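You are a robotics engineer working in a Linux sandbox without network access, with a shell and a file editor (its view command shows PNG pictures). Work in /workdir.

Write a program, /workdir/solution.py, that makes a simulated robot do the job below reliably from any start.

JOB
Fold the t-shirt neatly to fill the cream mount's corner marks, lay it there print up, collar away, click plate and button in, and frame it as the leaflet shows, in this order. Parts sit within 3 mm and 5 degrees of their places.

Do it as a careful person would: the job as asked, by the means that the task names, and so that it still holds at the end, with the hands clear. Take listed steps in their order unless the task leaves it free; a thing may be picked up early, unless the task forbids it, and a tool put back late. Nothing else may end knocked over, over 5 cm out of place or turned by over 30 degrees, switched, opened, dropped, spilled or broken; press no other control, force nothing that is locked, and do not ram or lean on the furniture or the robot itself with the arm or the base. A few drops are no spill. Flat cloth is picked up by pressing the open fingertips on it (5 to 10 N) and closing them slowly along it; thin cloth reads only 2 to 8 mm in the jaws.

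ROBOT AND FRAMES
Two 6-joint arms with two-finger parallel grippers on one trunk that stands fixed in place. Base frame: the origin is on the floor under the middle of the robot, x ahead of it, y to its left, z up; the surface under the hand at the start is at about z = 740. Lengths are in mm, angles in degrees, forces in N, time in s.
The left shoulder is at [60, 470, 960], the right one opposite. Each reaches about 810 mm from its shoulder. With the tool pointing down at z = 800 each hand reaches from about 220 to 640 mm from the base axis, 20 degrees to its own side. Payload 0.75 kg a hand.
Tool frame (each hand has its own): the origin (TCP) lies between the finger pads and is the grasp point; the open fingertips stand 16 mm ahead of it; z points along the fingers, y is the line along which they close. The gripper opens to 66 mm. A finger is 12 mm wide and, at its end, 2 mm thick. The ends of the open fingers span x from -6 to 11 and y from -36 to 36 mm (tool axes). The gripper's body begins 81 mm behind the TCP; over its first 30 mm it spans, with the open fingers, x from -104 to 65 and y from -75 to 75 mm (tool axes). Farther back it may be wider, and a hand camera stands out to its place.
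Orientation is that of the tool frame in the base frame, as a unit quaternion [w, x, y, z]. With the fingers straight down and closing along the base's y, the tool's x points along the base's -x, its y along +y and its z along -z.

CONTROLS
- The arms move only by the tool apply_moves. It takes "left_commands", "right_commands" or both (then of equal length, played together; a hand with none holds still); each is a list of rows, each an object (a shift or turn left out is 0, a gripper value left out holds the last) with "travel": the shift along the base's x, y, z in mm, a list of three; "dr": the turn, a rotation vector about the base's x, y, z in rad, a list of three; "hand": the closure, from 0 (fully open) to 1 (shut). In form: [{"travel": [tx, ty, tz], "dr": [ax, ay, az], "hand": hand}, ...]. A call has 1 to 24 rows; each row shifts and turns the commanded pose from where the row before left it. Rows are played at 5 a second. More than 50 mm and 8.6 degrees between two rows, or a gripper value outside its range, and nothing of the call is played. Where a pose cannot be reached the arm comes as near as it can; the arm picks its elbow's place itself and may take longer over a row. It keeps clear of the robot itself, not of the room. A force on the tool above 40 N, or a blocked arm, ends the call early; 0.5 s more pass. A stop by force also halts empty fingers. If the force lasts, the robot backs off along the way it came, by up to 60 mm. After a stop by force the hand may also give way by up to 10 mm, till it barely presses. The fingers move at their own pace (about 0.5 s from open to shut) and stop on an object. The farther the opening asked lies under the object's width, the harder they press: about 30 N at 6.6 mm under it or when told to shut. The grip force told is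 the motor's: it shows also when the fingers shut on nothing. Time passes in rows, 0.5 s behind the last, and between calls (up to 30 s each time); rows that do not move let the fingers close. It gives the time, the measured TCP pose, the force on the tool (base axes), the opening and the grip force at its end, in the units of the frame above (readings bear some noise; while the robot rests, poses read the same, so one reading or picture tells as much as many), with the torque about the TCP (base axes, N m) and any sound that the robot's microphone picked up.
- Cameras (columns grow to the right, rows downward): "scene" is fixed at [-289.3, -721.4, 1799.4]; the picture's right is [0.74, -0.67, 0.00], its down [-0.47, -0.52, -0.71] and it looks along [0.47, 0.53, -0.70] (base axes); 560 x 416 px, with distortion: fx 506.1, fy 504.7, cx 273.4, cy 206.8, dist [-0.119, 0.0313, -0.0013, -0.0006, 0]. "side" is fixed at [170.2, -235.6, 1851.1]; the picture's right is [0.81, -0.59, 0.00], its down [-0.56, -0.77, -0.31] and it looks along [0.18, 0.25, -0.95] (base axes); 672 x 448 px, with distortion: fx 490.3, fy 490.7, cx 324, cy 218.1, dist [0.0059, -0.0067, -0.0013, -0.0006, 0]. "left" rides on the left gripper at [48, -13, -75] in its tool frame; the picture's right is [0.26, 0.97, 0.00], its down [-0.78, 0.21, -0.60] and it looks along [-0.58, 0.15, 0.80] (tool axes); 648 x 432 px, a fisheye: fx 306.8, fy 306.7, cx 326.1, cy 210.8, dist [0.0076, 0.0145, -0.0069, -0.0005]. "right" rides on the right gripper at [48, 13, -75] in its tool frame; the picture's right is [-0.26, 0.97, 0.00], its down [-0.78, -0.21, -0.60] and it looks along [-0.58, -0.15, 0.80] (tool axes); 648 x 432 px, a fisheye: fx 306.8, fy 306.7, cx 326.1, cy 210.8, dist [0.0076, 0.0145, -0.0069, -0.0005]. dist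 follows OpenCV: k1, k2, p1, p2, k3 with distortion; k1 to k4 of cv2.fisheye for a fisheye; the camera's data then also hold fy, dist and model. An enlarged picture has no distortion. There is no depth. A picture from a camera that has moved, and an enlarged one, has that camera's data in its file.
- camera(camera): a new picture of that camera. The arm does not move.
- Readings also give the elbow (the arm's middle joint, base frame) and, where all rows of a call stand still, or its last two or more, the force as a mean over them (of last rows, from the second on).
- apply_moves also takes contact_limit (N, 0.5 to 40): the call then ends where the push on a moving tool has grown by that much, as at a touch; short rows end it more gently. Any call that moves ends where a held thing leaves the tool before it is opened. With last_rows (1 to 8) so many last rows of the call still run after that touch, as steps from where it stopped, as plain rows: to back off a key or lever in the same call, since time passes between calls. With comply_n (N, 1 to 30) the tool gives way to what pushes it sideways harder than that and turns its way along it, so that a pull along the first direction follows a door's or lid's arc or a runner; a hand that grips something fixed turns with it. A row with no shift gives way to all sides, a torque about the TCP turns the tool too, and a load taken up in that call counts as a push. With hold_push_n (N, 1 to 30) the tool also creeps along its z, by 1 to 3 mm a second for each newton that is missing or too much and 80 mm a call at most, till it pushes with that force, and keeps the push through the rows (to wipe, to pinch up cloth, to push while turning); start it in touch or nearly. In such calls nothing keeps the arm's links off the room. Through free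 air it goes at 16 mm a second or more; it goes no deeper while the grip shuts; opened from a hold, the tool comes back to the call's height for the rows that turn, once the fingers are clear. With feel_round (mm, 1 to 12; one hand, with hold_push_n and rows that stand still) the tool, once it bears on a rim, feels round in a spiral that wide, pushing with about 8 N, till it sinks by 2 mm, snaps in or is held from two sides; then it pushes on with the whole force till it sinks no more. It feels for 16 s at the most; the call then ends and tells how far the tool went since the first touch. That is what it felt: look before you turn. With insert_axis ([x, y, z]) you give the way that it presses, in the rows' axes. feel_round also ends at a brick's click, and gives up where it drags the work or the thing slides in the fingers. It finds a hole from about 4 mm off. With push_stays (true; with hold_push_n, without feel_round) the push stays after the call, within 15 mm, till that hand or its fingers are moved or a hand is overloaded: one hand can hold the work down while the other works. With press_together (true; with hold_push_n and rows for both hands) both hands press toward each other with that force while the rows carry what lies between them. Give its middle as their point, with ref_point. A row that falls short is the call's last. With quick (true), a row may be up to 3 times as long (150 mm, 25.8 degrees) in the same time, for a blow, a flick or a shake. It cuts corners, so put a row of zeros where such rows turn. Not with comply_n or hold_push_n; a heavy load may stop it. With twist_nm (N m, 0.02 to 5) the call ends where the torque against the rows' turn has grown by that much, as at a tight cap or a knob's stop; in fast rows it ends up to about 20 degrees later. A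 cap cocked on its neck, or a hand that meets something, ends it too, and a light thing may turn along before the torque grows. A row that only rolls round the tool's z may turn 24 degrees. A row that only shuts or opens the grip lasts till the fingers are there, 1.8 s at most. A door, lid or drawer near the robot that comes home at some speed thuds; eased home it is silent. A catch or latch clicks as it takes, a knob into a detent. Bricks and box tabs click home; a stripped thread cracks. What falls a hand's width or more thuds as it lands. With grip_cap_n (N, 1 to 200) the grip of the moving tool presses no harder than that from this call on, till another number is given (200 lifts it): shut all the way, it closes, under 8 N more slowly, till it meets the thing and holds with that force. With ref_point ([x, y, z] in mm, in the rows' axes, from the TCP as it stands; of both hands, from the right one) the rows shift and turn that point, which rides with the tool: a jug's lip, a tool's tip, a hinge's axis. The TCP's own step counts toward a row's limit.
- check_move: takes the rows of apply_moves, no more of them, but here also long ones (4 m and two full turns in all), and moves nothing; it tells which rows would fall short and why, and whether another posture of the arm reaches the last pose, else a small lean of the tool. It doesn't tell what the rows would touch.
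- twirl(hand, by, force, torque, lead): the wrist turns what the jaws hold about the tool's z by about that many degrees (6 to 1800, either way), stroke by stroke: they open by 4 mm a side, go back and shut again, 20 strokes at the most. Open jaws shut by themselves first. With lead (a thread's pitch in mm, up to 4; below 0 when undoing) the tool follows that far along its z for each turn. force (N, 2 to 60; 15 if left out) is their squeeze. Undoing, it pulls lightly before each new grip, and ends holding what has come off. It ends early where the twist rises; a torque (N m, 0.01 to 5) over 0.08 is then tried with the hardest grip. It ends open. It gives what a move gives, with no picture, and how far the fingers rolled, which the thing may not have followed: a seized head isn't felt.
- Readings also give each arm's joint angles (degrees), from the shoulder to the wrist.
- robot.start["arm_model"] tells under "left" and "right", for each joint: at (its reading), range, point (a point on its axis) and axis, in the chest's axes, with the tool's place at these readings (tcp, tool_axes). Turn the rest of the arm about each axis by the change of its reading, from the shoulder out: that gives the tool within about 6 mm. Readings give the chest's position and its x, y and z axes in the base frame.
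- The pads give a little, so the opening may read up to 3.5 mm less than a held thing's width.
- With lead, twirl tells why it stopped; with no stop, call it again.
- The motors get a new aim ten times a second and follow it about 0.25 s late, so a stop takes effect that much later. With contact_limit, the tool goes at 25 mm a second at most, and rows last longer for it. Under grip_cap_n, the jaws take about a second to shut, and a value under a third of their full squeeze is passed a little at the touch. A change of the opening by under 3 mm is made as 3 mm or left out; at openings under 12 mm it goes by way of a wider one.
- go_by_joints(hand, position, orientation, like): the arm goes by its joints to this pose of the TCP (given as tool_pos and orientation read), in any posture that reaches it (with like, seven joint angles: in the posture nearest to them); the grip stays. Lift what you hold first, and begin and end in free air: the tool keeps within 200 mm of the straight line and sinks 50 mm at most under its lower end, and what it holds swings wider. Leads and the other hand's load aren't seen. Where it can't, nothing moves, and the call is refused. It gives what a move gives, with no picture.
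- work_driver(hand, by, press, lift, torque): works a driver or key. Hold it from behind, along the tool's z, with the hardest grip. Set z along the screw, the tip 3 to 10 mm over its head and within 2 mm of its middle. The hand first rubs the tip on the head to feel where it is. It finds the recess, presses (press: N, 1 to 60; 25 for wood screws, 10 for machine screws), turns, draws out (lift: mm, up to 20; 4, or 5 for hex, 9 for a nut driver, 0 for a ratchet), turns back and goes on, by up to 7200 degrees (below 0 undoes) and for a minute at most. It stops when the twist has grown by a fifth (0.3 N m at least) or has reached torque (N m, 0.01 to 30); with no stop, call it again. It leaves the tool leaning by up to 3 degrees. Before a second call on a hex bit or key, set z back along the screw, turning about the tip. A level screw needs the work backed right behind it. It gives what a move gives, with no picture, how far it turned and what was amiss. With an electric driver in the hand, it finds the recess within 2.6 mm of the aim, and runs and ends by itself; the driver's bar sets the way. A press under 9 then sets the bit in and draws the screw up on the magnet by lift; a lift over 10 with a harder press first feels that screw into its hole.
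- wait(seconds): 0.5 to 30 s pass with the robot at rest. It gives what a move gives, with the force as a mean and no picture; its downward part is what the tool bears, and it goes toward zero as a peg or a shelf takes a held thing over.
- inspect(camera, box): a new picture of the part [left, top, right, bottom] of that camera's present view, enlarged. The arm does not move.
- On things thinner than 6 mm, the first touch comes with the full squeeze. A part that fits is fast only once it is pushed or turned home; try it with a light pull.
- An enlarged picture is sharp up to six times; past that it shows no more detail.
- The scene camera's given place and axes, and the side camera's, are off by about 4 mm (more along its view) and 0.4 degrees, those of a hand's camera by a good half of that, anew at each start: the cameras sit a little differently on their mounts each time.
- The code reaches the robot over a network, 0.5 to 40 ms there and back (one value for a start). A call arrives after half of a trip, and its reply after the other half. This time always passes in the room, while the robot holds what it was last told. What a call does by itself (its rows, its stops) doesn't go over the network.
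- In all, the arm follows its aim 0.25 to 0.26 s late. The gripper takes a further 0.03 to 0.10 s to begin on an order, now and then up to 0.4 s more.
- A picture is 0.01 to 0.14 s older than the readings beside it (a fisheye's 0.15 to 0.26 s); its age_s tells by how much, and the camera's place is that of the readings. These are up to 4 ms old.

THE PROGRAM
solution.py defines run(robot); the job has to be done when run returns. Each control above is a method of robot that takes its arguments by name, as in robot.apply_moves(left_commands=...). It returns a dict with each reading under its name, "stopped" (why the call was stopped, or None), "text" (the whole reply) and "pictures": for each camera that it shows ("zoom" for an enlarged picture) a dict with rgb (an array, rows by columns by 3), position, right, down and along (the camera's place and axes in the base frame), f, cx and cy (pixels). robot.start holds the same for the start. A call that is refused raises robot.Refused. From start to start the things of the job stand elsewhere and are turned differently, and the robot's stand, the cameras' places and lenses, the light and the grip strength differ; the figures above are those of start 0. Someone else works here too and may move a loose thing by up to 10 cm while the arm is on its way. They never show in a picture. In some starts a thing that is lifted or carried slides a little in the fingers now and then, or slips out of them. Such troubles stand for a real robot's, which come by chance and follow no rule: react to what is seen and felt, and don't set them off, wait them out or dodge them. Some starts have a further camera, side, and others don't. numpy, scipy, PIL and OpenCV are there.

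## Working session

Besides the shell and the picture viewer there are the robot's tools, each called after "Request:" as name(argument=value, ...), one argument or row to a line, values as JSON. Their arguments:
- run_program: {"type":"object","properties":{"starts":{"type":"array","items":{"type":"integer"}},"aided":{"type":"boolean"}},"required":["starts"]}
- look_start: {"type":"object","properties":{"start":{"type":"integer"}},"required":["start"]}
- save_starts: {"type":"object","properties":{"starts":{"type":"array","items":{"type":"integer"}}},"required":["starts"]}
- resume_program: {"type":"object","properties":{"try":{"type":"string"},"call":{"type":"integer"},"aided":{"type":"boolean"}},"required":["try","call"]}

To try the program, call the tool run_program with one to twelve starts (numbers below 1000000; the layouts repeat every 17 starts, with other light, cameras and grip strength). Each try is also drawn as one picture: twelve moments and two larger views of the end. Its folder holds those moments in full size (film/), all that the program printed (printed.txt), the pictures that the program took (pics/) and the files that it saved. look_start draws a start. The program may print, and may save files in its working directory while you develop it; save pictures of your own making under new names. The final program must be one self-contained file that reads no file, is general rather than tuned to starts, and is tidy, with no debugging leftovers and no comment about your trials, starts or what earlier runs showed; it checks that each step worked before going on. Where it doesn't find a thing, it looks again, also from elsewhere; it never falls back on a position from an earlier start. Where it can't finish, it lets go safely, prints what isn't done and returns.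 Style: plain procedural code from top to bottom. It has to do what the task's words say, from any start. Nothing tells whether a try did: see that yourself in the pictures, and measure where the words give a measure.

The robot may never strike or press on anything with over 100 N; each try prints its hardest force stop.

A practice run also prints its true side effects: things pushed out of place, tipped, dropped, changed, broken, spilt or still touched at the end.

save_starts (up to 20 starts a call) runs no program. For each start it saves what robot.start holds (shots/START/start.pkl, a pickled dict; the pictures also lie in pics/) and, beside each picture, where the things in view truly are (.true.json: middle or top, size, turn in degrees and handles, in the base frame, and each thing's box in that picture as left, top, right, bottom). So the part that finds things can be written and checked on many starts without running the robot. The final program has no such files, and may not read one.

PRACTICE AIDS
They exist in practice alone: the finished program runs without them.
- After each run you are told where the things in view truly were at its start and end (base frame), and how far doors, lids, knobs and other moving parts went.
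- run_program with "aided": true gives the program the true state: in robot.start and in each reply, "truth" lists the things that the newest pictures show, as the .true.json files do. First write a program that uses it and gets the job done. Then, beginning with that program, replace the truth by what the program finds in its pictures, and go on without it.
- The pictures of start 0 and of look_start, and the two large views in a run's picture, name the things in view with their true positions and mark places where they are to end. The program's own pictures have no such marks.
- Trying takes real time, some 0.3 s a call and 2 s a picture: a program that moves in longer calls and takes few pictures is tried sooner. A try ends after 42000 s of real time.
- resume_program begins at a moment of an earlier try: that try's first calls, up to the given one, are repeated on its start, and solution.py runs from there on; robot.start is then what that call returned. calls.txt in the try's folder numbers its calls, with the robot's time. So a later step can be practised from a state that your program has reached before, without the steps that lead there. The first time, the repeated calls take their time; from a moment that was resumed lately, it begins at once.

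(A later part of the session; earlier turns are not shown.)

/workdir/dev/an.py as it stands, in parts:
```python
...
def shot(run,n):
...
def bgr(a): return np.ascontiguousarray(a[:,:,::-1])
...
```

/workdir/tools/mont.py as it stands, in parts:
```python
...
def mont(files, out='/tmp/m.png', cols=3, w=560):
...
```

```bash
cd /workdir; cat dev/p_6shirt.py; cat dev/devtools.py
```

```text
# ---------------------------------------------------------------- seeing the shirt

def cloth(m):
    """Mask of the shirt on a chart; in sunlight parts of its yellow are bleached."""
    off = m.points - S.mount
    beside_mount = (abs(off[..., :2]) > MOUNT + 20).any(-1) & (off[..., 0] < 180)
    bleached = (m.rgb[..., 0] >= 250) & (m.rgb[..., 1] >= 235) & (beside_mount | (m.rgb[..., 1] >= 245) & (m.rgb[..., 2] < 190))
    mask = opened(closed(yellow(m.rgb) | bleached, 3), 7 / m.step)
    patches = cv2.connectedComponents(mask.astype(np.uint8))[1]
    return mask & (np.bincount(patches.ravel(), opened(yellow(m.rgb), 3).ravel()) * m.step ** 2 > 700)[patches]


def find_shirt(centre, half=240, step=1.0):
    """The shirt's outline and area. Where an arm hides it from the overhead camera, the other camera fills in."""
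    for _ in range(2):
        mask, hidden = False, True
        for name in fixed_cameras():
            m = chart(view(name, centre, np.max(half)), centre, half, step)
            mask = mask | hidden & cloth(m)
            hidden = opened(~mask & ~green(m.rgb) & (m.rgb.max(-1) < 125), 25 / step)
            if not (hidden & (cv2.dilate(mask.astype(np.uint8), disc(12 / step)) > 0)).any() and mask.any():
                break
        lines = [line for line in outlines(m, closed(mask, 5 / step)) if area(line) > 8000]
        if lines:
            return SimpleNamespace(line=lines[0], area=area(lines[0]))
        stand_back(*HANDS)
        half = np.max(half) + 150
    raise Stuck('the shirt was not found')


def along(polygon, step=3.0):
    """Points along a closed, level polygon."""
    polygon = np.c_[polygon, np.zeros(len(polygon))]
    return np.vstack([np.linspace(a, b, int(norm(b - a) / step) + 1, endpoint=False) for a, b in zip(polygon, np.roll(polygon, -1, 0))])


def fit_shape(line, model, guesses):
    """Origin and axes at which a model's points fit an outline best, and how far they lie off it."""
    tree, fits = cKDTree(line), []
    for origin, R in guesses:
        for _ in range(30):
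            misses, index = tree.query(origin + model @ R.T)
            weights = 1 / (1 + (misses / 8) ** 2)
            a, b = np.average(model, 0, weights), np.average(line[index], 0, weights)
            H = (line[index] - b).T @ ((model - a) * weights[:, None])
            R = about_up(angle_of((H[0, 0] + H[1, 1], H[1, 0] - H[0, 1])))
            origin = b - R @ a
        fits.append(SimpleNamespace(origin=origin, R=R, misses=misses))
    return min(fits, key=lambda fit: np.minimum(fit.misses, 25).mean())


def centred(line, model, yaws):
    return [(line.mean(0) - about_up(yaw) @ model.mean(0), about_up(yaw)) for yaw in yaws]


def farthest(line, near, direction, within=30):
    """The outline's tip in a direction, among its points near a place."""
    distance = np.linalg.norm((line - near)[:, :2], axis=1)
    points = line[distance < max(within, distance.min() + 5)]
    reach = points @ unit(direction)
    return points[reach > reach.max() - 1.5].mean(0)


def mirrored(half):
    return np.vstack([half, (half * (1, -1))[::-1]])


HEAP = along(vec([0, 2], [-24, -36], [-22, -59], [55, -148], [96, -156], [127, -151], [171, -107], [180, -60], [171, 1],
                 [134, -1], [62, -13], [36, -24]))
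FOLD = 69.0
FLAT = along(mirrored(vec([0, 126], [198, 130], [200, 156], [260, 156], [290, 140], [345, 42], [332, 18])))


def find_heap():
    """The heap's pose, the hem corner that sticks out of it and its sleeve tip."""
    S.watched = find_shirt(on_mount(-20, 300, TABLE + 5), (200, 320), 2.0).line.mean(0)
    stand_back(*HANDS)
    line = find_shirt(S.watched, 170).line
    heap = fit_shape(line, HEAP, centred(line, HEAP, range(0, 360, 20)))
    heap.line, heap.yaw = line, angle_of(heap.R[:, 0])
    heap.corner = level(farthest(line, heap.origin, heap.R @ heading(130)))
    heap.sleeve = level(farthest(line, on_shirt(heap, 180, 0), heap.R @ heading(50), 45))
    say('heap', heap.origin, round(heap.yaw, 1), (heap.corner - heap.origin) @ heap.R, (heap.sleeve - heap.origin) @ heap.R, np.percentile(heap.misses, [50, 90]))
    return heap


def has_moved(heap):
    """Whether cloth shows well outside the outline that the heap had."""
    m = chart(view(fixed_cameras()[0], heap.line.mean(0), 220), heap.line.mean(0), 220, 2.0)
    before = heap.line[:, :2].astype(np.float32)
    line = np.vstack([heap.line] + [each for each in outlines(m, cloth(m)) if area(each) > 3000])
    outside = [cv2.pointPolygonTest(before, (float(x), float(y)), True) < -10 for x, y, _ in line[::3]]
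    say('moved', sum(outside))
    return sum(outside) > 8


def on_shirt(shirt, s, d, z=TABLE):
    return level(shirt.origin + shirt.R @ vec(s, d, 0), z)


def side_edge(shirt, s, side):
    """How far from the middle line the shirt's edge lies on one side, this far from the hem."""
    local = (shirt.line - shirt.origin) @ shirt.R
    off = abs(local[:, 0] - s)
    return (side * local[off < off.min() + 6, 1]).max()


def fold_zone():
    return vec(S.edge + 170, S.lane, TABLE + 5)


def find_laid():
    """The shirt as it lies spread out, face down."""
    shirt = find_shirt(fold_zone())
    vars(shirt).update(vars(fit_shape(shirt.line, FLAT, centred(shirt.line, FLAT, (-20, 0, 20)))))
    say('flat', shirt.origin, round(angle_of(shirt.R[:, 0]), 1), round(shirt.area), np.percentile(shirt.misses, [50, 90, 100]), edges(shirt))
    return shirt


def follow(shirt, folded):
    """Measures the shirt anew after the sides of these hands have been folded in."""
    right, left = (FOLD if h in folded else np.inf for h in HANDS[::-1])
    shirt.line = find_shirt(fold_zone()).line
    vars(shirt).update(vars(fit_shape(shirt.line, np.clip(FLAT, (-np.inf, -right, 0), (np.inf, left, 0)), [(shirt.origin, shirt.R)])))
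    say('edges', shirt.origin, round(angle_of(shirt.R[:, 0]), 1), edges(shirt))


def widest(shirt, side, first, last):
    """Where on a stretch of one side the edge stands out farthest: how far from the hem and from the middle line."""
    local = (shirt.line - shirt.origin) @ shirt.R
    s, d = local[(local[:, 0] > first) & (local[:, 0] < last), :2].T * vec([1], [side])
    return s[d > d.max() - 4].mean(), d.max()


def hem_corner(shirt, side):
    """How far from the hem and from the middle line the hem's corner on one side lies."""
    s, d, _ = (farthest(shirt.line, on_shirt(shirt, 0, side * 126), shirt.R @ vec(-1, side, 0), 45) - shirt.origin) @ shirt.R
    return s, side * d


def find_packet(centre, toward):
    shirt = find_shirt(centre, 170)
    packet = box_round(shirt.line, toward)
    say('packet', packet.middle - centre, 'yaw %.1f size %.0f %.0f fill %.2f' % (packet.yaw, packet.length, packet.width, shirt.area / packet.length / packet.width))
    return packet


# ---- development harness
import pickle, time, os, sys, glob, copy, json
class Logged:
    def __init__(s, r, n=0):
        s.r, s.n, s.start, s.Refused = r, n, r.start, r.Refused
        s.t0 = time.time(); s.pending = False
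        s.log = open('log.txt', 'w')
    def flush(s):
        if s.pending:
            os.makedirs('state', exist_ok=True)
            pickle.dump({**vars(S), **s.after}, open('state/%d.pkl' % s.n, 'wb'))
    def __getattr__(s, name):
        f = getattr(s.r, name)
        def call(**k):
            s.flush()
            t = time.time(); rep = f(**k); s.n += 1; s.pending = True
            s.after = copy.deepcopy({k: getattr(S, k) for k in ('sent', 'aim', 'opening', 'sense', 'reading', 'push')})
            s.after['_fix'] = [(h, not rep['stopped']) for h in HANDS if h + '_commands' in k]
            o = {a: (len(b) if a.endswith('commands') else b) for a, b in k.items()}
            line = '#%d %s %s real %.1f/%.0f' % (s.n, name, o, time.time() - t, time.time() - s.t0)
            if 'time_s' in rep:
                line += ' t=%.1f' % rep['time_s']
                for h in HANDS:
                    if h + '_commands' in k or name == 'wait':
                        S.now.update({a: b for a, b in rep.items() if a != 'pictures'}); line += ' | %s %s e%s F%s g%.1f' % (h[0], tip_of(h).round().astype(int).tolist(), (tip_of(h) - aim_of(h)).round(1).tolist(), [round(f) for f in rep[h + '_contact_force']], rep[h + '_finger_gap'])
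                extra = [l for l in rep['text'].split('\n') if not l.startswith(('time_s', 'left_', 'right_', 'chest')) and 'joints allow' not in l and not l.startswith('stops so far') or 'stopped' in l]
                line += ' ' + str(extra) if extra else ''
            if rep.get('stopped'): line += ' STOP ' + str(rep['stopped'])
            s.log.write(line + '\n'); s.log.flush()
            os.makedirs('shots', exist_ok=True)
            for c, p in rep.get('pictures', {}).items():
                q = dict(p); q['rgb'] = cv2.imencode('.jpg', p['rgb'][:, :, ::-1], [cv2.IMWRITE_JPEG_QUALITY, 97])[1]
                pickle.dump({'cam': q, 'name': k.get('camera'), 'zoom': c == 'zoom', 'now': {a: b for a, b in S.now.items() if a not in ('text', 'arm_model')}, 'truth': rep.get('truth'), 'S': {a: b for a, b in vars(S).items() if a not in ('now', 'truth')}}, open('shots/%d.pkl' % s.n, 'wb'))
            if name == 'inspect':
                fr = sys._getframe(1); names = []
                while fr: names.append(fr.f_code.co_name); fr = fr.f_back
                tag = next(n for n in names if n not in ('enlarged', 'view', 'find_shirt', 'close_look', 'lying_frame', 'sight_frame') and n[0] != '<')
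                if tag not in ('look_for', 'calibrate', 'snap'): keep(tag.replace('_', '') + ('' if k['camera'] != 'scene' else '2'), rep['pictures']['zoom'])
            if rep.get('truth'): S.truth = {**getattr(S, 'truth', {}), **{t['name'].split()[-1]: t for t in rep['truth']}}
            return rep
        return call
def say(*a):
    robot.log.write(' '.join(str(x) for x in a) + '\n'); robot.log.flush()
def dev_begin(r, run=None, call=0, state=None):
    global robot
    np.set_printoptions(precision=1, suppress=True, linewidth=200)
    if run is None:
        begin(Logged(r))
    else:
        robot = Logged(r, call)
        vars(S).update(pickle.load(open('/workdir/runs/%s/state/%d.pkl' % (run, state or call), 'rb')))
        vars(S).setdefault('clicks', 0); vars(S).setdefault('seen', {}); vars(S).setdefault('shirt_laid', False); vars(S).setdefault('watched', S.mount)
        for h, keep_aim in vars(S).pop('_fix'): take_stand(h, keep_aim)
    if r.start.get('truth'): S.truth = {**getattr(S, 'truth', {}), **{t['name'].split()[-1]: t for t in r.start['truth']}}
def keep(name, c):
    cv2.imwrite('v_%03d_%s.png' % (robot.n, name), c['rgb'][:, :, ::-1]); return c
def snap(name, centre=(460, 30, 745), half=230, cam=None):
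    return keep(name, view(cam or fixed_cameras()[0], vec(*centre), half))
def shirt():
    t = S.truth['t-shirt']; say('shirt', {k: t.get(k) for k in ('centre', 'own_corners', 'neck', 'lies_open', 'top_z')}); return t
def edges(shirt): return [[round(side_edge(shirt, s, side)) for s in (15, 100, 180, 255, 310)] for side in (1, -1)]
def caught():
    snap('held', aim_of('right'), 150)
    if not hasattr(S, 'truth'): return
    own = vec(*S.truth['t-shirt']['own_corners']); return own[0] - tip_of('right'), own[3] - tip_of('right'), own[1] - tip_of('left')
def laid():
    snap('oblique', S.mount, 140, fixed_cameras()[-1])
    if not hasattr(S, 'truth'): return
    t = S.truth['t-shirt']; return (vec(*t['corners']) - S.mount)[:, :2].round().tolist(), vec(*t['neck']) - S.mount, t['top_z']
def main(r, *steps):
    try:
        for step in steps: step()
        say('FINISHED')
    except Stuck as e: say('STUCK', e); print('STUCK', e)
    except Exception:
        import traceback; say('CRASH', traceback.format_exc()); print('CRASH')
def rigid(): main(robot, lambda: click_in('plate'), lambda: click_in('button'), set_frame)
def start_no(): return int(os.getcwd().split('start')[-1].split('_')[0])
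def run_no(): return int(os.path.basename(os.getcwd()).split('_')[0])
def layout_truth():
    th = {}
    for f in glob.glob('/workdir/shots/%d/pics/*.true.json' % (start_no() % 17)):
        for t in json.load(open(f))['things']: th[t['name'].split()[-1]] = t
    S.truth = {**th, **getattr(S, 'truth', {})}
def done(): robot.flush()
def angles(hand, p, R):
    e, w, spare = posture(hand, p, R); az = bearing(hand, w); o = heading(az)
    up = np.degrees(np.arctan2((e - shoulder(hand)) @ o, (e - shoulder(hand))[2])); fore = np.arctan2((w - e) @ o, (w - e)[2])
    roll, pitch, spin = Rotation.from_matrix((about_up(az) @ turn([0, fore, 0])).T @ R).as_euler('ZYZ', degrees=True)
    return vec(az, up - ELBOW_SET, np.degrees(fore) - up + ELBOW_SET, roll, pitch, spin, spare)
def body_points(tip, R, opening):
    op = opening / 2; P = []
    for lo, hi in (((-25, -77, -100), (25, 77, -65)), ((-110, -27, -135), (-45, 27, -92)), ((42, -25, -92), (67, 25, -68)), ((-35, -35, -230), (35, 35, -100)), ((-27, -op - 26, -62), (27, op + 26, -50)), ((-6, -op - 2, 14), (8, op + 2, 16))):
        P.append(np.stack(np.meshgrid(*[np.linspace(a, b, max(2, int((b - a) / 14) + 1)) for a, b in zip(lo, hi)]), -1).reshape(-1, 3))
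    return np.vstack(P) @ R.T + tip - TIP * R[:, 2]
_plan = plan
def plan(legs):
    from scipy.spatial import cKDTree
    steps = _plan(legs); worst = 999; told = set()
    for i, st in enumerate(steps):
        for h, (tip, R, g, _) in st.items():
            q = angles(h, tip - TIP * R[:, 2], R)
            if h not in told and not (q[6] > -1 and 12 < q[4] < 125 and abs(q[5]) < 173 and abs(q[3]) < 100 and q[2] < 172): say('UNREACHABLE', h, i, tip, q); told.add(h)
        both = [(st.get(h) or (*S.aim[h], S.opening[h]))[:3] for h in HANDS]
        if norm(both[0][0] - both[1][0]) < 330:
            d = cKDTree(body_points(*both[0])).query(body_points(*both[1]))[0].min()
            if d < worst: worst, k = d, i
    if worst < 22: say('CLOSE', round(worst), 'row', k)
    return steps
def true_part(name, part):
    t = getattr(S, 'truth', {}).get(name)
    if not t: return ''
    MT={0:(410,-247),1:(510,-248),2:(510,-348),3:(460,-198),4:(510,-448),5:(460,-298),6:(460,-298),7:(460,-298),8:(460,-498),9:(510,-248),10:(510,-248),11:(510,-248),12:(460,-198),13:(460,-298),14:(560,-398),15:(460,-298),16:(510,-248)}
    return 'TRUE tilt %d err %s' % (t['tilt'], part.top - 8.5 * part.R[:, 2] - (vec(*t['centre']) + S.mount - vec(*MT[start_no() % 17], BOARD)))
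```

```bash
cd /workdir; cat dev/p_7fold.py; cat dev/an.py; for t in b cloth g l o v parts; do echo "--- $t"; cat tools/$t; done
```

```text
# ---------------------------------------------------------------- handling cloth

TRAIL, BEND = 100.0, 70.0


def level_grip(hand, point, yaw):
    """An attitude near this yaw that reaches a point with both fingertips level."""
    outward = bearing(hand, point)
    for share in np.linspace(0, 1, 7):
        turned = yaw + share * (nearest(outward, yaw) - yaw)
        for lean in range(0, 46 if share == 1 else 21, 2):
            R = attitude(turned, lean * heading(nearest(turned, outward)))
            if spare_reach(hand, point, R) > 12:
                return R
    return R


def holds_cloth(*hands, least=0.8):
    return all(least < gap(h) < 20 for h in hands)


def touching(point, R, opening):
    """Where the fingertips' middle is when their lowest corner rests on a point."""
    rise = max(3 * R[2, 0], -8.7 * R[2, 0]) + opening / 2 * abs(R[2, 1])
    return point + rise * UP - level(R[:, 0], 0) * (3 - 12 * np.clip(R[2, 0], -0.33, 0.33))


def pinch(spots, opening, thickness=3, push=7):
    """Pinches up cloth. spots gives by hand a point on the surface under it, an attitude and the way into the cloth."""
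    for attempt in range(3):
        def tips(width, rise, **options):
            return {h: way(touching(point + 4 * attempt * inward, R, width) + rise * UP, R, width, **options)
                    for h, (point, R, inward) in spots.items()}

        move([tips(opening, 30 if attempt else 90), tips(opening, thickness + 12)])
        settle(*spots, within=2.5, degrees=1.5, rounds=2)
        move([tips(opening, thickness / 2, rows=2), tips(opening, thickness / 2, push=push - 1, rows=2),
              tips(0, thickness / 3, push=push, rows=4), tips(0, thickness / 3, push=push - 1, rows=2)])
        say('pinch', [(h, aim_of(h), tip_of(h) - aim_of(h), round(force(h)[2]), gap(h)) for h in spots])
        move([{h: way(tip_of(h) + 16 * UP + 10 * inward, rows=2) for h, (_, _, inward) in spots.items()}])
        spots = {h: spot for h, spot in spots.items() if not holds_cloth(h, least=min(thickness / 4, 1.8))}
        if not spots:
            return True
        push += 2
    return False


def release(*hands, opening=30, away=None):
    """Opens the fingers and draws them out of the cloth."""
    away = away or {h: 0 * UP for h in hands}
    move([{h: way() for h in hands}, {h: way(opening=opening) for h in hands},
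          {h: way(aim_of(h) + away[h] - 30 * S.aim[h][1][:, 2], speed=100) for h in hands}])


def swing(ends, heights, n, speed):
    """Carries what the hands hold over to their end poses in pointed arcs, which do not drag the cloth. False if it slips."""
    legs = [{h: way(S.aim[h][0] + s * (tip - S.aim[h][0]) + (1 - abs(2 * s - 1)) * heights[h] * UP,
                    turn(s * rotvec(R @ S.aim[h][1].T)) @ S.aim[h][1], speed=speed) for h, (tip, R) in ends.items()}
            for s in (1 - np.cos(np.linspace(0, np.pi, n + 1)[1:])) / 2]
    return move(legs) and holds_cloth(*ends)


def draw_heap(heap):
    """Drags the heap by its sleeve tip, off what lies under it and till the left hand can reach its hem corner."""
    shift = next((shift for shift in np.arange(60, 400, 10)[:, None] * heading(100)
                  if norm((heap.corner + shift - shoulder('left'))[:2]) < 640), 150 * heading(130))
    point = heap.sleeve + heap.R @ vec(-10, -14, 0)
    end = level(point + shift + 40 * unit(shift), TABLE + 14)
    hand = min(HANDS, key=lambda h: max(norm((each - shoulder(h))[:2]) for each in (point, end)))
    if pinch({hand: (point, level_grip(hand, point, nearest(heap.yaw + 45, bearing(hand, point))), heading(heap.yaw - 130))}, 26):
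        go(hand, way(end, speed=150))
    release(hand)
    stand_back(hand)


def scooping(point, inward):
    """An attitude of the right hand with its outer finger well below the inner one, so that it gets under an edge."""
    leant = [within_reach('right', point, attitude(angle_of(inward) - 90, side * inward)) for side in range(30, -1, -5)]
    R = next((each for each in leant if spare_reach('right', point, each) > 8 and each[2, 2] < -0.64), leant[-1])
    return next((each for each in (R @ about_up(spin) for spin in range(40)) if each[2, 1] > 0.45), R @ about_up(40))


def take_hem(heap):
    """Takes the hem corner that sticks out of the heap in the left hand, and the one on its top in the right."""
    corner = heap.corner + heap.R @ vec(10, -9, 0)
    R = level_grip('left', corner, heap.yaw - 65)
    go('left', way(corner + 90 * UP, R, 36))
    if has_moved(heap) or not pinch({'left': (corner, R, heading(heap.yaw - 50))}, 36):
        return False
    go('left', way(corner + 25 * UP + 15 * heading(heap.yaw + 117), attitude(heap.yaw - 60, 38 * heading(heap.yaw - 62))))
    inward = heading(heap.yaw + 73)
    depth = 0
    for _ in range(4):
        start, end = (on_shirt(heap, 70.5, -140, 766 - 4.5 * depth) + (inset + 3 * depth) * inward for inset in (8, 14))
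        R = scooping(end, inward)
        go('right', way(start + 70 * UP - 20 * inward, R, 38 + 3 * depth), way(start + 35 * UP))
        settle('right', within=2, degrees=2, rounds=2)
        go('right', way(start, speed=80), way(end), way(opening=0, rows=3), way(rows=2))
        say('scoop', depth, tip_of('right') - aim_of('right'), gap('right'))
        if gap('right') > 3.7:
            go('right', way(opening=30, rows=2), way(start - 15 * inward + 10 * UP, speed=80))
            depth -= 0.8
        elif go('right', way(end + 50 * UP)) and holds_cloth('right'):
            say('hem', gap('left'), gap('right'))
            return holds_cloth('left')
        else:
            depth += 1
    return False


def lay_out():
    """Lifts the shirt by its hem corners and lays it toward the robot, so that it lies face down, collar away."""
    def both(x, z, width=122, lean=20, speed=240):
        return [way(vec(S.edge + x, S.lane + SIDE[h] * width, z), attitude(0, (lean, -SIDE[h] * lean)), speed=speed) for h in HANDS]

    return go_both(both(147, 950, 90), both(177, 1130), both(292, 1100), both(302, 1070), both(217, 950, lean=12),
                   both(127, 840, lean=4), both(27, 765, lean=0), both(12, 752, lean=0, speed=60))


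def spread_shirt():
    """Gives the shirt as it lies flat, face down and collar away, with nothing else in its way."""
    for _ in range(3):
        if take_hem(clear_way()):
            break
        release(*HANDS)
        stand_back(*HANDS)
    else:
        raise Stuck('the hem could not be taken')
    say('caught', caught())
    S.watched = fold_zone()
    lay_out()
    release(*HANDS, opening=24)
    stand_back(*HANDS)
    shirt = find_laid()
    if np.percentile(shirt.misses, 90) > 15:
        raise Stuck('the shirt does not lie flat')
    return shirt


def fold_in(shirt, side, grips, crease):
    """Folds one side of the shirt in. grips tells by hand how far from the hem and from the middle it is taken."""
    yaw, inward = angle_of(shirt.R[:, 0]), -side * shirt.R[:, 1]
    spots, ends, heights = {}, {}, {}
    for h, (s, d) in grips.items():
        point = on_shirt(shirt, s, side * d)
        R = level_grip(h, point, yaw - side * 15 * (s > 100))
        spots[h], heights[h] = (point, R, inward), 0.85 * (d - crease)
        ends[h] = (on_shirt(shirt, s + V['ahead'] * (s > 100), side * (2 * crease - d), TABLE + 18), R)
    pinch(spots, 24)
    if any(holds_cloth(h) for h in grips):
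        swing({h: end for h, end in ends.items() if holds_cloth(h)}, heights, 6, 140)
    release(*grips, opening=22, away={h: 6 * inward for h in grips})
    stand_back(*grips)


def fold_sides(shirt):
    """Folds each side in, the nearer hand at the sleeve and the other near the hem, as near as the robot's body lets it."""
    for near, far, folded in (('left', 'right', ['left']), ('right', 'left', HANDS)):
        side = SIDE[near]
        s, d = widest(shirt, side, 212, 270)
        grips = {near: (min(s, V['smax']), side_edge(shirt, min(s, V['smax']), side) - V['in'])}
        s, d = hem_corner(shirt, side)
        s = max(s + 14, 286 - on_shirt(shirt, 0, side * d)[0])
        if V['two']: grips[far] = (s, side_edge(shirt, s, side) - 12)
        fold_in(shirt, side, grips, FOLD + V['loop'])
        follow(shirt, folded)


def mend_sides(shirt):
    """Folds in what still sticks out at the sides."""
    for h in 2 * HANDS:
        s, d = widest(shirt, SIDE[h], 8, 310)
        if d > FOLD + 18:
            say('MEND', h, round(s), round(d))
            fold_in(shirt, SIDE[h], {h: (max(s, 18), d - 9)}, min(FOLD + 5, d - 25))
            follow(shirt, HANDS)


def fold_in_half(shirt):
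    """Folds the collar end over onto the hem, a shoulder in each hand. If one slips, the other lays it back."""
    lengths = (shirt.line - shirt.origin) @ shirt.R[:, 0]
    hem, collar = np.percentile(lengths, 3), lengths.max()
    s = collar - 36
    askew = np.diff([side_edge(shirt, each, 1) - side_edge(shirt, each, -1) for each in (s, hem + 25)])[0] / 2
    spots, ends = {}, {}
    for h in HANDS:
        d = SIDE[h] * (side_edge(shirt, s, SIDE[h]) - 9)
        point = on_shirt(shirt, s, d)
        outward = bearing(h, point)
        spots[h] = (point, within_reach(h, point - 15 * UP, attitude(outward, 22 * heading(outward))), -shirt.R @ unit(vec(1, SIDE[h], 0)))
        ends[h] = (on_shirt(shirt, hem + 28, d + SIDE[h] * V['taut'] + askew, TABLE + 22), attitude(-SIDE[h] * V['yaw'], (0, -SIDE[h] * 29)))
    say('half', round(hem), round(collar), round(askew))
    if pinch(spots, 26, 8) and not swing(ends, dict.fromkeys(HANDS, 125), 10, 180):
        say('SLIPPED')
        height = 0.4 * norm((aim_of('left') - spots['left'][0])[:2]) - (aim_of('left')[2] - TABLE) / 2
        swing({h: (point + 14 * UP + 8 * shirt.R[:, 0], R) for h, (point, R, _) in spots.items()}, dict.fromkeys(HANDS, max(height, 0)), 10, 180)
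    release(*HANDS, opening=26, away={h: shirt.R @ vec(-6, 4 * SIDE[h], 0) for h in HANDS})
    stand_back(*HANDS)


def fold_shirt():
    shirt = spread_shirt()
    fold_sides(shirt)
    for _ in range(3):
        mend_sides(shirt)
        fold_in_half(shirt)
        packet = find_packet(on_shirt(shirt, 85, 0, TABLE + 9), 0)
        if packet.length < 2 * MARKS[0] + 30:
            return packet
        follow(shirt, HANDS)
    raise Stuck('the shirt could not be folded in half')


def tow_route(axle, goal):
    """Places and headings of a hand that leads the packet, which trails it like a cart, round two bends till it faces the robot."""
    far = goal[0] + BEND
    first = min(axle[1] - goal[1] - BEND, far - axle[0])
    return [(vec(far - radius, y, TABLE + V['tow']) + radius * heading(angle + 90) + TRAIL * heading(angle), angle)
            for radius, y, start in ((first, axle[1] - first, 0), (BEND, goal[1] + BEND, -90)) for angle in np.linspace(start, start - 90, 13)]


def tow_to_mount(packet):
    """Draws the packet by its fold onto the mount, with half a turn. Where it slips, it is taken again."""
    lead = packet.length / 2 - 8
    route = tow_route(packet.middle + vec(lead - TRAIL, 0, 0), on_mount(TRAIL + 8 - lead, -10))
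    for _ in range(4):
        ahead = heading(packet.yaw)
        point = level(packet.middle + (packet.length / 2 - 8) * ahead)
        point[2] = ground_under(point)[0]
        there = (pinch({'right': (point, level_grip('right', point, packet.yaw + 90), ahead * -0.5)}, V['grab'], 12)
                 and go('right', *[way(place, attitude(angle + 88), speed=140) for place, angle in route],
                        way(on_mount(-lead, 0, BOARD + V['end']), attitude(-90), speed=60)) and holds_cloth('right'))
        at = tip_of('right')
        release('right', opening=V['let'], away={'right': vec(-4, 0, 0)})
        stand_back('right')
        if there or norm((at - on_mount(-lead, 0))[:2]) < 25:
            return
        say('SLIPPED')
        route = route[np.argmin([norm(place - at) for place, _ in route]):]
        packet = find_packet(level(at - lead * heading(route[0][1]), TABLE + 9), route[0][1])
    raise Stuck('the shirt did not get to the mount')


def nudge(packet, gain):
    """Slides the packet to the middle of the marks and turns it square, under the spread fingertips.

    Its layers give, so the hand goes farther by a gain.
    """
    start = level(packet.middle, BOARD + 11)
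    end, R, push = start + gain * level(S.mount - start, 0), level_grip('right', start, 0), 2 + 3 * gain
    go('right', way(start + 70 * UP, R, 66), way(start + 25 * UP))
    settle('right', within=2)
    go('right', way(start, speed=60), way(push=push, rows=2),
       way(end, about_up(-gain * packet.yaw) @ R, push=push, speed=50, rows=5), way(push=push, rows=2))
    say('nudged', tip_of('right') - aim_of('right'))
    go('right', way(end + 50 * UP, speed=100))
    stand_back('right')


def square_up(within):
    """Sees to it that the packet lies in the corner marks, within so many mm and half as many degrees if it can."""
    gain, before = 1.1, np.inf
    for attempt in range(6):
        packet = find_packet(on_mount(0, 0, BOARD + 9), 0)
        say('laid', laid())
        off = max(norm((packet.middle - S.mount)[:2]), 2 * abs(packet.yaw))
        if off < max(within, 3 * attempt + 1):
            return
        gain, before = gain + 0.6 * (off > 0.7 * before), off
        nudge(packet, gain)
    raise Stuck('the shirt does not lie in the corner marks')


def lay_on_mount(packet):
    S.watched = S.mount
    tow_to_mount(packet)
    S.shirt_laid = True
    square_up(6)


def clear_way():
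    """Moves frame, plate and button from where the shirt is to be folded. Gives the heap, ready to be taken."""
    S.edge, S.lane = max(S.mount[0] - 225, 270), np.clip(0, S.mount[1] + 240, S.mount[1] + 420)
    for _ in range(5):
        frame = find_frame()
        if frame.top[1] - abs(frame.R[1, :2]) @ FRAME > S.lane + 175:
            break
        shift_frame(frame, vec(S.mount[0] - 30, min(S.lane + 330, S.mount[1] + 715), 0))
    else:
        raise Stuck('the frame could not be moved out of the way')
    for _ in range(4):
        parked, heap = all([park_part(name) for name in HOLES]), find_heap()
        if parked and norm((heap.corner - shoulder('left'))[:2]) < 665:
            return heap
        draw_heap(heap)
    raise Stuck('plate or button was not found')
import sys, pickle, glob, os, json, numpy as np, cv2
sys.path[:0]=['/workdir/dev','/workdir/tools']
np.set_printoptions(precision=1, suppress=True, linewidth=200)
from mont import mont
for f in ['/workdir/dev/base.py']+sorted(glob.glob('/workdir/dev/p_*.py')): exec(compile(open(f).read(),f,'exec'))
def shot(run,n):
    d=pickle.load(open(f'/workdir/runs/{run}/shots/{n}.pkl','rb'))
    c=d['cam']; c['rgb']=np.ascontiguousarray(cv2.imdecode(c['rgb'],1)[:,:,::-1]); c['_now']=d['now']; c['_name']=d['name']; c['_zoom']=d['zoom']; c['_truth']=d['truth']
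    if 'S' in d:
        vars(S).update(d['S']); S.now=d['now']
        if 'tint' not in d['S']: S.tint=tints(run)
        if run.startswith('030'): recal(run)
        c=corrected(d['name'],c)
    return c
def ortho_(c,x0,x1,y0,y1,z,res=1.0):
    X,Y=np.meshgrid(np.arange(x1,x0,-res),np.arange(y1,y0,-res),indexing='ij')
    uv=project(c,np.stack([X,Y,X*0+z],-1)).astype(np.float32)
    return cv2.remap(c['rgb'],uv[...,0],uv[...,1],cv2.INTER_LINEAR)
def bgr(a): return np.ascontiguousarray(a[:,:,::-1])
def truth_of(s):
    th={}
    for f in glob.glob(f'/workdir/shots/{s%17}/pics/*.true.json'):
        for t in json.load(open(f))['things']: th[t['name'].split()[-1]]=t
    return th
def say(*a): print(*a)
def edges(shirt): return [[round(side_edge(shirt, s, side)) for s in (15, 100, 180, 255, 310)] for side in (1, -1)]
def grid(im,x1,y1,res,step=50,col=(255,0,0)):
    im=im.copy()
    for x in range(int(x1//step)*step,int(x1-im.shape[0]*res),-step):
        r=int((x1-x)/res); cv2.line(im,(0,r),(8,r),col,1); cv2.putText(im,str(x),(9,r+4),0,.35,col,1)
    for y in range(int(y1//step)*step,int(y1-im.shape[1]*res),-step):
        c=int((y1-y)/res); cv2.line(im,(c,im.shape[0]-8),(c,im.shape[0]),col,1); cv2.putText(im,str(y),(c-10,im.shape[0]-11),0,.35,col,1)
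    return im
def named(run,pat):
    return [int(os.path.basename(f).split('_')[1]) for f in sorted(glob.glob(f'/workdir/runs/{run}/v_*{pat}*.png'))]
def runs_of(n): return [os.path.basename(d) for d in sorted(glob.glob('/workdir/runs/%03d_*'%n),key=lambda d:int(d.split('start')[1]))]

def recal(run):
    s,S.mount=pickle.load(open(f'/workdir/runs/{run}/sight.pkl','rb')); S.arm_error={h:np.zeros(9) for h in HANDS}; S.lens_error={}; S.sent={}; S.aim={}; S.push={}; S.reading={}; S.sense={h:np.zeros(6) for h in HANDS}
    solve_errors([(n,int(p is not None),np.c_[E,np.eye(len(x),3)*(p is not None)] if n in HANDS else E,x-(0 if len(x)==6 else vec(0,0,1.2)),C) for n,p,E,x,C in s])
def named_shot(run,pat): return shot(run,named(run,pat)[0])
def named(run,pat):
    return [int(os.path.basename(f).split('_')[1].split('.')[0]) for f in sorted(glob.glob(f'/workdir/runs/{run}/v_*_{pat}.png'))]
def plan_view(c,x0,x1,y0,y1,res,z=745,label=''):
    im=cv2.resize(bgr(ortho_(c,x0,x1,y0,y1,z,res/2)),None,fx=.5,fy=.5,interpolation=cv2.INTER_AREA)
    im=grid(im,x1,y1,res,200 if res>2.5 else 100 if res>1 else 50); cv2.putText(im,label,(40,14),0,.45,(0,0,255),1,cv2.LINE_AA); return im
def angles(hand, p, R):
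    e, w, spare = posture(hand, p, R); az = bearing(hand, w); o = heading(az)
    up = np.degrees(np.arctan2((e - shoulder(hand)) @ o, (e - shoulder(hand))[2])); fore = np.arctan2((w - e) @ o, (w - e)[2])
    roll, pitch, spin = Rotation.from_matrix((about_up(az) @ turn([0, fore, 0])).T @ R).as_euler('ZYZ', degrees=True)
    return vec(az, up - ELBOW_SET, np.degrees(fore) - up + ELBOW_SET, roll, pitch, spin)
COL=[(200,0,0),(0,0,220),(0,150,0),(200,0,200),(0,160,200),(200,160,0),(0,0,0),(120,120,120),(90,0,120),(0,90,255),(120,60,0),(0,200,120)]
def scatter(x,y,c,xr=None,yr=None,title='',w=260,h=220):
    xr=xr or (min(x),max(x)+1e-9); yr=yr or (min(y),max(y)+1e-9); im=np.full((h,w,3),255,np.uint8)
    X=lambda v:int(5+(v-xr[0])/(xr[1]-xr[0])*(w-10)); Y=lambda v:int(h-5-(v-yr[0])/(yr[1]-yr[0])*(h-10))
    for v in np.arange(np.ceil(yr[0]),yr[1]+.01,max(1,round((yr[1]-yr[0])/6))): cv2.line(im,(0,Y(v)),(w,Y(v)),(220,220,220)); cv2.putText(im,'%g'%v,(0,Y(v)),0,.3,(0,0,0))
    cv2.line(im,(X(0),0),(X(0),h),(220,220,220))
    for a,b,k in zip(x,y,c): cv2.circle(im,(X(a),Y(b)),1,COL[int(k)%12],-1)
    cv2.putText(im,'%s x %.0f..%.0f'%(title,*xr),(25,12),0,.4,(0,0,0)); cv2.rectangle(im,(0,0),(w-1,h-1),(0,0,0)); return im

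_T={}
def start_cam(run,name):
    f=f'/workdir/runs/{run}/pics/000_{name}.png'; c=json.load(open(f[:-4]+'.json')); c={k:(np.array(v) if isinstance(v,list) else v) for k,v in c.items()}; c['rgb']=bgr(cv2.imread(f)); return c
def tints(run):
    if run not in _T: _T[run]={n:tint_of(start_cam(run,n)) for n in ('side','scene','left','right')}
    return _T[run]
MT={0:(410,-247),1:(510,-248),2:(510,-348),3:(460,-198),4:(510,-448),5:(460,-298),6:(460,-298),7:(460,-298),8:(460,-498),9:(510,-248),10:(510,-248),11:(510,-248),12:(460,-198),13:(460,-298),14:(560,-398),15:(460,-298),16:(510,-248)}
--- b
#!/bin/bash
# usage: tools/b exp.py  (experiment on stdin if no file)
cd /workdir
cat dev/base.py $(ls dev/p_*.py 2>/dev/null) dev/devtools.py > solution.py
cat >> solution.py
python3 -m py_compile solution.py && date
--- cloth
#!/usr/bin/env python3
# tools/cloth RUN [starts]: per start the strip, the packet after the half fold, first and last look on the mount
exec(open('/workdir/dev/an.py').read())
ims=[]; only=sys.argv[2].split(',') if len(sys.argv)>2 else None
for run in runs_of(int(sys.argv[1])):
    s=run.split('start')[1]
    if only and s not in only: continue
    fo=named(run,'follow'); fp=named(run,'findpacket')
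    row=[]
    if len(fo)>1:
        c=shot(run,fo[1]); row.append(plan_view(c,S.edge-30,S.edge+370,S.lane-120,S.lane+120,1.6,750,s))
    else: row.append(np.zeros((250,150,3),np.uint8))
    for k,n in enumerate(fp[:2]+fp[-1:] if len(fp)>1 else fp):
        c=shot(run,n); o=vec(S.edge+85,S.lane) if k==0 else S.mount
        row.append(plan_view(c,o[0]-125,o[0]+125,o[1]-(105 if k else 120),o[1]+(105 if k else 120),1,757,str(n)))
    im=np.hstack([r[:250] for r in row]); ims.append(np.pad(im,((0,0),(0,max(0,810-im.shape[1])),(0,0)))[:,:810])
mont(ims,cols=2,w=810)
--- g
#!/bin/bash
# tools/g RUN regex [start]: matching log lines
for d in /workdir/runs/$(printf %03d $1)_start${3:-*}; do echo "== $(basename $d)"; grep -E "$2" $d/log.txt | sed -E "s/apply_moves//; s/_commands//g; s/'//g; s/array//g; s/ +/ /g; s/real [^ ]*//; s/\(the readings are from after the stop\)//; s/; the commanded pose is now the measured one//g; s/ STOP .*/ STOP/; s/([0-9]\.[0-9])[0-9]+/\1/g" | cut -c1-${W:-170}; tail -n 4 $d/printed.txt; done
--- l
#!/bin/bash
# tools/l RUN [start]: condensed log
for n in $(echo $1 | tr , ' '); do for d in /workdir/runs/$(printf %03d $n)_start${2:-*}; do echo "== $(basename $d)"; sed -E "s/apply_moves//; s/_commands//g; s/'//g; s/\{camera: (\w+), box[^}]*\}/\1/; s/array//g; s/ +/ /g; s/\(the readings are from after the stop\)//; s/; the commanded pose is now the measured one//g; s/ STOP .*/ STOP/" $d/log.txt | grep -v "${3:-^shirt}" | cut -c1-${W:-230}; tail -n 8 $d/printed.txt; done; done
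--- o
#!/usr/bin/env python3
# tools/o RUN PATTERNS x0,x1,y0,y1 cols res [starts]: top-down montage; 'm' prefix = relative to the mount, 'z' = relative to fold zone
exec(open('/workdir/dev/an.py').read())
a=sys.argv[1:]+[None]*4; rel=a[2][0] if a[2][0] in 'mz' else ''; box=np.array(list(map(float,a[2].lstrip('mz').split(',')))); res=float(a[4]); ims=[]
for n in a[0].split(','):
  for run in runs_of(int(n)):
    s=run.split('start')[1]
    if a[5] and s not in a[5].split(','): continue
    for f in sorted({f for p in a[1].split(',') for f in glob.glob(f'/workdir/runs/{run}/v_*_{p}.png')}):
        k=os.path.basename(f)[:-4].split('_'); c=shot(run,int(k[1]))
        o=np.repeat({'':vec(0,0),'m':S.mount[:2],'z':vec(getattr(S,'edge',0),getattr(S,'lane',0))}[rel],2)
        ims.append(plan_view(c,*(box+o),res,755,s+' '+k[1]+k[2]))
mont(ims,cols=int(a[3]),w=ims[0].shape[1])
--- v
#!/usr/bin/env python3
# tools/v RUN PATTERN[,PATTERN] [cols] [width] [starts]: montage of a batch's v_ pictures
import sys,glob,cv2
sys.path.insert(0,'/workdir/tools')
from mont import mont
a=sys.argv[1:]+[None]*4
ims=[]
for run in a[0].split(','):
  for d in sorted(glob.glob('/workdir/runs/%03d_*'%int(run)),key=lambda d:int(d.split('start')[1])):
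    s=d.split('start')[1]
    if a[4] and s not in a[4].split(','): continue
    fs=sorted({f for p in a[1].split(',') for f in glob.glob(d+'/v_*_%s.png'%p)})
    for f in fs:
        im=cv2.imread(f); w=int(a[3] or 400); im=cv2.resize(im,(w,int(im.shape[0]*w/im.shape[1])),interpolation=cv2.INTER_AREA)
        cv2.putText(im,s+' '+f.split('/v_')[1][:-4],(3,14),0,.45,(0,0,255),1,cv2.LINE_AA); ims.append(im)
mont(ims,cols=int(a[2] or 4),w=int(a[3] or 400))
--- parts
#!/usr/bin/env python3
# tools/parts RUN: one line per start with the story of plate and button
import re,glob,sys
for d in sorted(glob.glob('/workdir/runs/%03d_*'%int(sys.argv[1])),key=lambda d:int(d.split('start')[1])):
    try: L=open(d+'/log.txt').read().split('\n')
    except Exception: continue
    out=[]; z=[]; last=None
    def tt(l):
        t=re.search(r'TRUE tilt (\d+)',l); return '/'+t[1] if t else ''
    for l in L:
        if z and not l.startswith(('try','#','UNR','CLOSE')): out.append('pecks%d:%.1f,%.1f'%(len(z)-1,max([z[0]-v for v in z[1:-1]] or [0]),z[0]-z[-1])); z=[]
        if l.startswith('part '): last=l.split()[1][0]+l.split(']')[1].split()[0]+tt(l)
        elif l.startswith('down') and last: out.append('| take '+last); last=None
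        elif l.startswith('side '): w=l.split(); out.append('psi%s(%s%s)'%(w[2],re.search(r'\] (\d+) ?(TRUE|$)',l)[1],tt(l)))
        elif l.startswith('try'): z.append([float(x) for x in re.findall(r'-?\d+\.\d*',l)][4])
        elif l.startswith('stood'): out.append('put')
        elif l.startswith('pressed'): out.append('press'+l.split()[1]+('!' if l.split()[-1]!='0' else ''))
        elif l.startswith('placed') and (tt(l) not in ('','/0','/1','/2','/3') or 'None' in l): out.append('placed'+tt(l)+('None' if 'None' in l else ''))
        elif l.startswith(('MISSED','DROPPED','STUCK','CRASH','CLICK')): out.append(l[:14])
        elif 'STOP' in l: out.append('STOP'+l.split()[0]+('left' if 'held thing' in l else ''))
    print(d.split('start')[1],' '.join(out))
```

```bash
cd /workdir; ls runs | tail -14; for s in 341 349 356; do W=210 tools/g 50 '^(part|down|MISSED|words|heap|stood|held|STUCK|pinch)' $s | head -24; done
```

```text
049_start337
049_start338
050_start340
050_start341
050_start342
050_start343
050_start346
050_start347
050_start349
050_start350
050_start351
050_start352
050_start353
050_start356
== 050_start341
words 0.3
part plate [ 84. 134.2 7.2] 1 -100 TRUE tilt 0 err [ 1. 0.3 -0.3]
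down [-0.5 -2.5 -2.1] 751.0 [12.4 8.2]
MISSED 0.0
part button [-146.3 -117.1 6.7] 0 0 TRUE tilt 0 err [ 0.7 -1.1 -0.8]
heap [414.6 23.7 745. ] 63.1 [-2.8 -3.5 -5. ] [169.9 1.3 -5. ] [1. 3.6]
pinch [(left, ([499.3, 157.7, 741. ]), ([-0.8, -1. , 0.4]), 13, 4.9)]
part button [-146.3 -117.1 6.8] 0 0 TRUE tilt 0 err [ 0.7 -1.1 -0.7]
heap [395. 119.8 745. ] 64.0 [-7.4 -6. -5. ] [173.2 2.9 -5. ] [1.5 3.5]
pinch [(left, ([477.5, 258.8, 741. ]), ([-0.4, 1.7, -0.6]), 12, 6.1)]
part button [-146.2 -117.3 6.7] 0 0 TRUE tilt 0 err [ 0.8 -1.3 -0.8]
heap [383.3 190.7 745. ] 68.2 [-11.8 -8.7 -5. ] [190. 11.1 -5. ] [3. 8.3]
pinch [(left, ([454. , 353.9, 741. ]), ([ 1.2, 1.1, -1.4]), 10, 5.3)]
part button [-146.4 -117.2 6.6] 0 0 TRUE tilt 0 err [ 0.6 -1.2 -0.9]
heap [370.3 276.8 745. ] 73.9 [-13.3 -5.9 -5. ] [191.2 8.6 -5. ] [3.5 9.5]
pinch [(left, ([427.3, 446.8, 741. ]), ([ 0.9, 2.5, -1.8]), 12, 3.4)]
STUCK plate or button was not found
STUCK plate or button was not found
== 050_start349
words 0.4
part plate [-121.3 194. 6.7] 1 -170 TRUE tilt 0 err [ 1.8 -0.8 -0.8]
down [-1. 1.6 2.3] 744.9 [0. 0.]
MISSED 0.0
part button [-223.8 -133.7 6.5] 0 0 TRUE tilt 0 err [ 0.2 -1.7 -1. ]
heap [470.1 -38.6 745. ] 75.0 [-3.5 -2.5 -5. ] [172.4 0.7 -5. ] [1.5 3.4]
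pinch [(left, ([526.7, 111.8, 741.3]), ([ 1.2, -1.9, 1.9]), 8, 3.6)]
part button [-223.7 -133.8 5.7] 0 0 TRUE tilt 0 err [ 0.3 -1.8 -1.8]
heap [438.3 62.8 745. ] 69.5 [-4.8 -2.4 -5. ] [175. 6.7 -5. ] [1.5 4.1]
pinch [(left, ([504.3, 212.1, 741. ]), ([ 1.1, -0.6, 1.1]), 15, 3.9)]
part button [-223.6 -133.8 6.2] 0 0 TRUE tilt 0 err [ 0.4 -1.8 -1.3]
heap [420.8 135.9 745. ] 73.9 [-8.9 -4.2 -5. ] [190.3 8.2 -5. ] [2.2 6.3]
pinch [(left, ([477.9, 304.9, 741. ]), ([-3.2, 0.8, 1.1]), 14, 3.3)]
part button [-223.6 -134. 6.1] 0 0 TRUE tilt 0 err [ 0.4 -2. -1.4]
heap [399.7 226.4 745. ] 74.4 [-12. -6.5 -5. ] [195.4 8.5 -5. ] [3. 8.6]
pinch [(left, ([456.4, 400.9, 741. ]), ([4.7, 1.6, 1.2]), 17, 3.6)]
STUCK plate or button was not found
STUCK plate or button was not found
== 050_start356
words 0.3
part plate [ -1.9 142.9 -4.5] 1 9 TRUE tilt 0 err [ -7. -5.2 -12. ]
down [ 0.9 2. -3.6] 739.6 [0. 0.]
MISSED 8.6
part button [-172.7 -127.3 6.7] 0 0 TRUE tilt 0 err [ 1.3 -0.3 -0.8]
heap [412.9 25. 745. ] 62.7 [-3.5 -3.7 -5. ] [168.6 2. -5. ] [1.1 3.6]
pinch [(left, ([497.2, 157.6, 741. ]), ([-0.8, -2.2, 0.7]), 14, 5.9)]
part button [-172.6 -127.4 6.7] 0 0 TRUE tilt 0 err [ 1.4 -0.4 -0.8]
heap [390.8 126.8 745. ] 61.1 [-5.1 -3.4 -5. ] [172.1 3.2 -5. ] [1.7 3.9]
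pinch [(left, ([479.5, 260.6, 741. ]), ([-1.5, -1.4, 0.4]), 14, 5.9)]
part button [-172.4 -127.3 6.8] 0 0 TRUE tilt 0 err [ 1.6 -0.3 -0.7]
heap [372.8 225.6 745. ] 61.2 [-9.9 -8. -5. ] [168.8 7.7 -5. ] [1.8 6. ]
pinch [(left, ([455.6, 358.9, 741. ]), ([-1.4, 0.2, 0.9]), 10, 3.6)]
part button [-172.5 -127.4 6.7] 0 0 TRUE tilt 0 err [ 1.5 -0.4 -0.8]
heap [353.3 324. 745. ] 61.9 [-10.8 -7.7 -5. ] [173.1 9.6 -5. ] [1.8 6.6]
pinch [(left, ([434.9, 462.9, 741. ]), ([ 2.2, -1. , 0.8]), 14, 5.6)]
STUCK plate or button was not found
STUCK plate or button was not found
```

```bash
cd /workdir; python3 tools/moves runs/050_start341 | head -40; python3 tools/moves runs/050_start349 | head -30; ls runs/050_start341 | head -60
```

```text
runs/050_start341
runs/050_start349
calls.txt
film
film.png
log.txt
pics
printed.txt
shots
solution.py
state
v_024_findframe.png
v_029_sightpart.png
v_053_sightpart.png
v_055_findheap.png
v_057_findheap.png
v_079_sightpart.png
v_081_findheap.png
v_083_findheap.png
v_105_sightpart.png
v_107_findheap.png
v_109_findheap.png
v_131_sightpart.png
v_133_findheap.png
v_135_findheap.png
```

```bash
cd /workdir; cat tools/moves; W=200 tools/l 50 341 | sed -n 28,52p; W=200 tools/l 50 349 | sed -n 28,50p; tail -20 runs/050_start341/printed.txt
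```

```text
import pickle,glob,os,sys
for run in sys.argv[1:]:
  last={}
  print(run)
  for f in sorted(glob.glob(f'/workdir/runs/{run}/shots/*.pkl'),key=lambda f:int(os.path.basename(f)[:-4])):
    d=pickle.load(open(f,'rb')); n=int(os.path.basename(f)[:-4])
    for t in d['truth'] or []:
        k=t['name'].split()[-1]; c=t['centre']
        if k in last and max(abs(a-b) for a,b in zip(c,last[k][0]))>8: print(' ',k,last[k][1],'->',n,last[k][0],c)
        last[k]=(c,n)
#26 inspect side real 0.7/72
#27 {right: 18} real 6.8/79 t=36.5 | r [580, -118, 815] e[0.6, 3.8, -2.2] F[-17, -12, 0] g46.4
#28 camera {camera: right} real 1.3/80
#29 inspect right real 1.1/81
words 0.32
part plate [ 84. 134.2 7.2] 1 -100 TRUE tilt 0 err [ 1. 0.3 -0.3]
#30 {right: 1} real 2.2/84 t=37.5 | r [585, -118, 795] e[-0.2, -0.6, 0.3] F[2, 3, 4] g33.4
#31 {right: 5} real 3.7/87 t=39.0 | r [592, -115, 765] e[-0.2, -1.3, -2.2] F[-9, -5, 3] g33.4
#32 {right: 5} real 2.9/90 t=40.5 | r [591, -113, 766] e[-0.9, 0.9, -0.6] F[-10, -6, 2] g33.4
#33 {right: 5} real 2.8/93 t=42.1 | r [593, -114, 768] e[1.0, -0.5, 1.0] F[-2, 0, 3] g33.4
#34 {right: 4} real 3.3/96 t=43.4 | r [598, -111, 751] e[1.1, 0.1, 2.6] F[3, 3, 4] g33.4
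down [-0.5 -2.5 -2.1] 751.0 [12.4 8.2]
#35 {right: 5} real 3.6/100 t=44.9 | r [594, -114, 742] e[-2.8, -2.1, -6.1] F[-18, -12, 4] g0.0
MISSED 0.0
#36 {right: 3} real 2.4/103 t=46.1 | r [602, -114, 808] e[5.6, -2.4, -0.1] F[-2, -1, -6] g44.5
#37 {right: 18} real 9.0/112 t=50.2 | r [167, -635, 1044] e[-3.2, 5.4, 3.7] F[-3, 5, -5] g44.5
#38 inspect side real 1.2/113
#39 inspect side real 0.6/113
#40 inspect side real 0.7/114
#41 inspect scene real 0.7/115
#42 inspect scene real 0.7/116
#43 inspect scene real 0.6/116
#44 {right: 9} real 3.3/120 t=52.9 | r [420, -434, 981] e[-1.9, -0.8, 1.0] F[-9, -1, -3] g65.7
#45 camera {camera: right} real 1.0/121
#46 {right: 9} real 3.0/124 t=55.3 | r [437, -84, 979] e[0.6, 0.6, -1.1] F[-16, -16, -6] g65.7
words 0.43
part plate [-121.3 194. 6.7] 1 -170 TRUE tilt 0 err [ 1.8 -0.8 -0.8]
#26 {right: 1} real 2.0/85 t=33.6 | r [393, -56, 795] e[1.5, 0.5, -0.6] F[-6, -9, 2] g33.0
#27 {right: 5} real 4.0/89 t=35.1 | r [393, -57, 766] e[1.1, -0.7, -0.7] F[-1, 0, 2] g33.0
#28 {right: 5} real 3.3/92 t=36.7 | r [391, -60, 764] e[-1.2, -3.0, -2.5] F[-9, -11, 2] g33.0
#29 {right: 5} real 3.1/95 t=38.2 | r [393, -52, 770] e[1.6, 4.4, 3.9] F[0, 1, 4] g33.0
#30 {right: 4} real 2.1/97 t=39.5 | r [393, -55, 745] e[-0.9, -2.7, -2.3] F[-2, 0, 2] g33.0
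down [-1. 1.6 2.3] 744.9 [0. 0.]
#31 {right: 5} real 3.8/101 t=41.0 | r [392, -50, 746] e[-1.2, 1.7, -0.8] F[-4, -6, -1] g0.0
MISSED 0.0
#32 {right: 3} real 2.4/103 t=42.1 | r [396, -53, 806] e[2.6, -1.3, -0.7] F[0, 1, -5] g44.7
#33 {right: 17} real 9.2/112 t=46.1 | r [169, -640, 1042] e[-1.2, 0.2, 2.3] F[-2, 4, -4] g44.7
#34 inspect side real 1.0/113
#35 inspect side real 0.9/114
#36 inspect side real 0.7/115
#37 inspect scene real 0.6/116
#38 inspect scene real 0.6/116
#39 {right: 17} real 8.1/124 t=50.3 | r [381, 3, 821] e[-3.9, 1.2, 2.1] F[-12, -16, 1] g44.7
#40 camera {camera: right} real 1.4/126
#41 {right: 16} real 8.6/135 t=54.1 | r [170, -641, 1037] e[-0.2, -0.9, -3.4] F[-2, 5, -5] g44.7
#42 inspect side real 1.2/136
#43 {right: 11} real 6.4/142 t=56.9 | r [280, -375, 820] e[1.9, -0.0, 2.0] F[-5, -5, 2] g44.7
#44 camera {camera: right} real 1.7/144
STUCK plate or button was not found
```

```bash
cd /workdir; cat > /tmp/a.py <<'E'
exec(open('/workdir/dev/an.py').read())
ims=[]
for s in (341,349,356):
    run='050_start%d'%s
    ns=sorted(int(os.path.basename(f)[:-4]) for f in glob.glob(f'/workdir/runs/{run}/shots/*.pkl'))
    k=0
    for n in ns:
        if n<30 or n>50: continue
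        c=shot(run,n)
        if c['_name']=='right' and not c['_zoom'] or (c['_name']=='side' and k==1):
            im=bgr(c['rgb']); im=cv2.resize(im,(450,int(450*im.shape[0]/im.shape[1]))); cv2.putText(im,'%d %d'%(s,n),(4,14),0,.5,(0,0,255)); ims.append(im)
        if c['_name']=='side': k+=1
mont(ims,cols=3,w=450)
E
python3 /tmp/a.py
```

```text
(no output)
```

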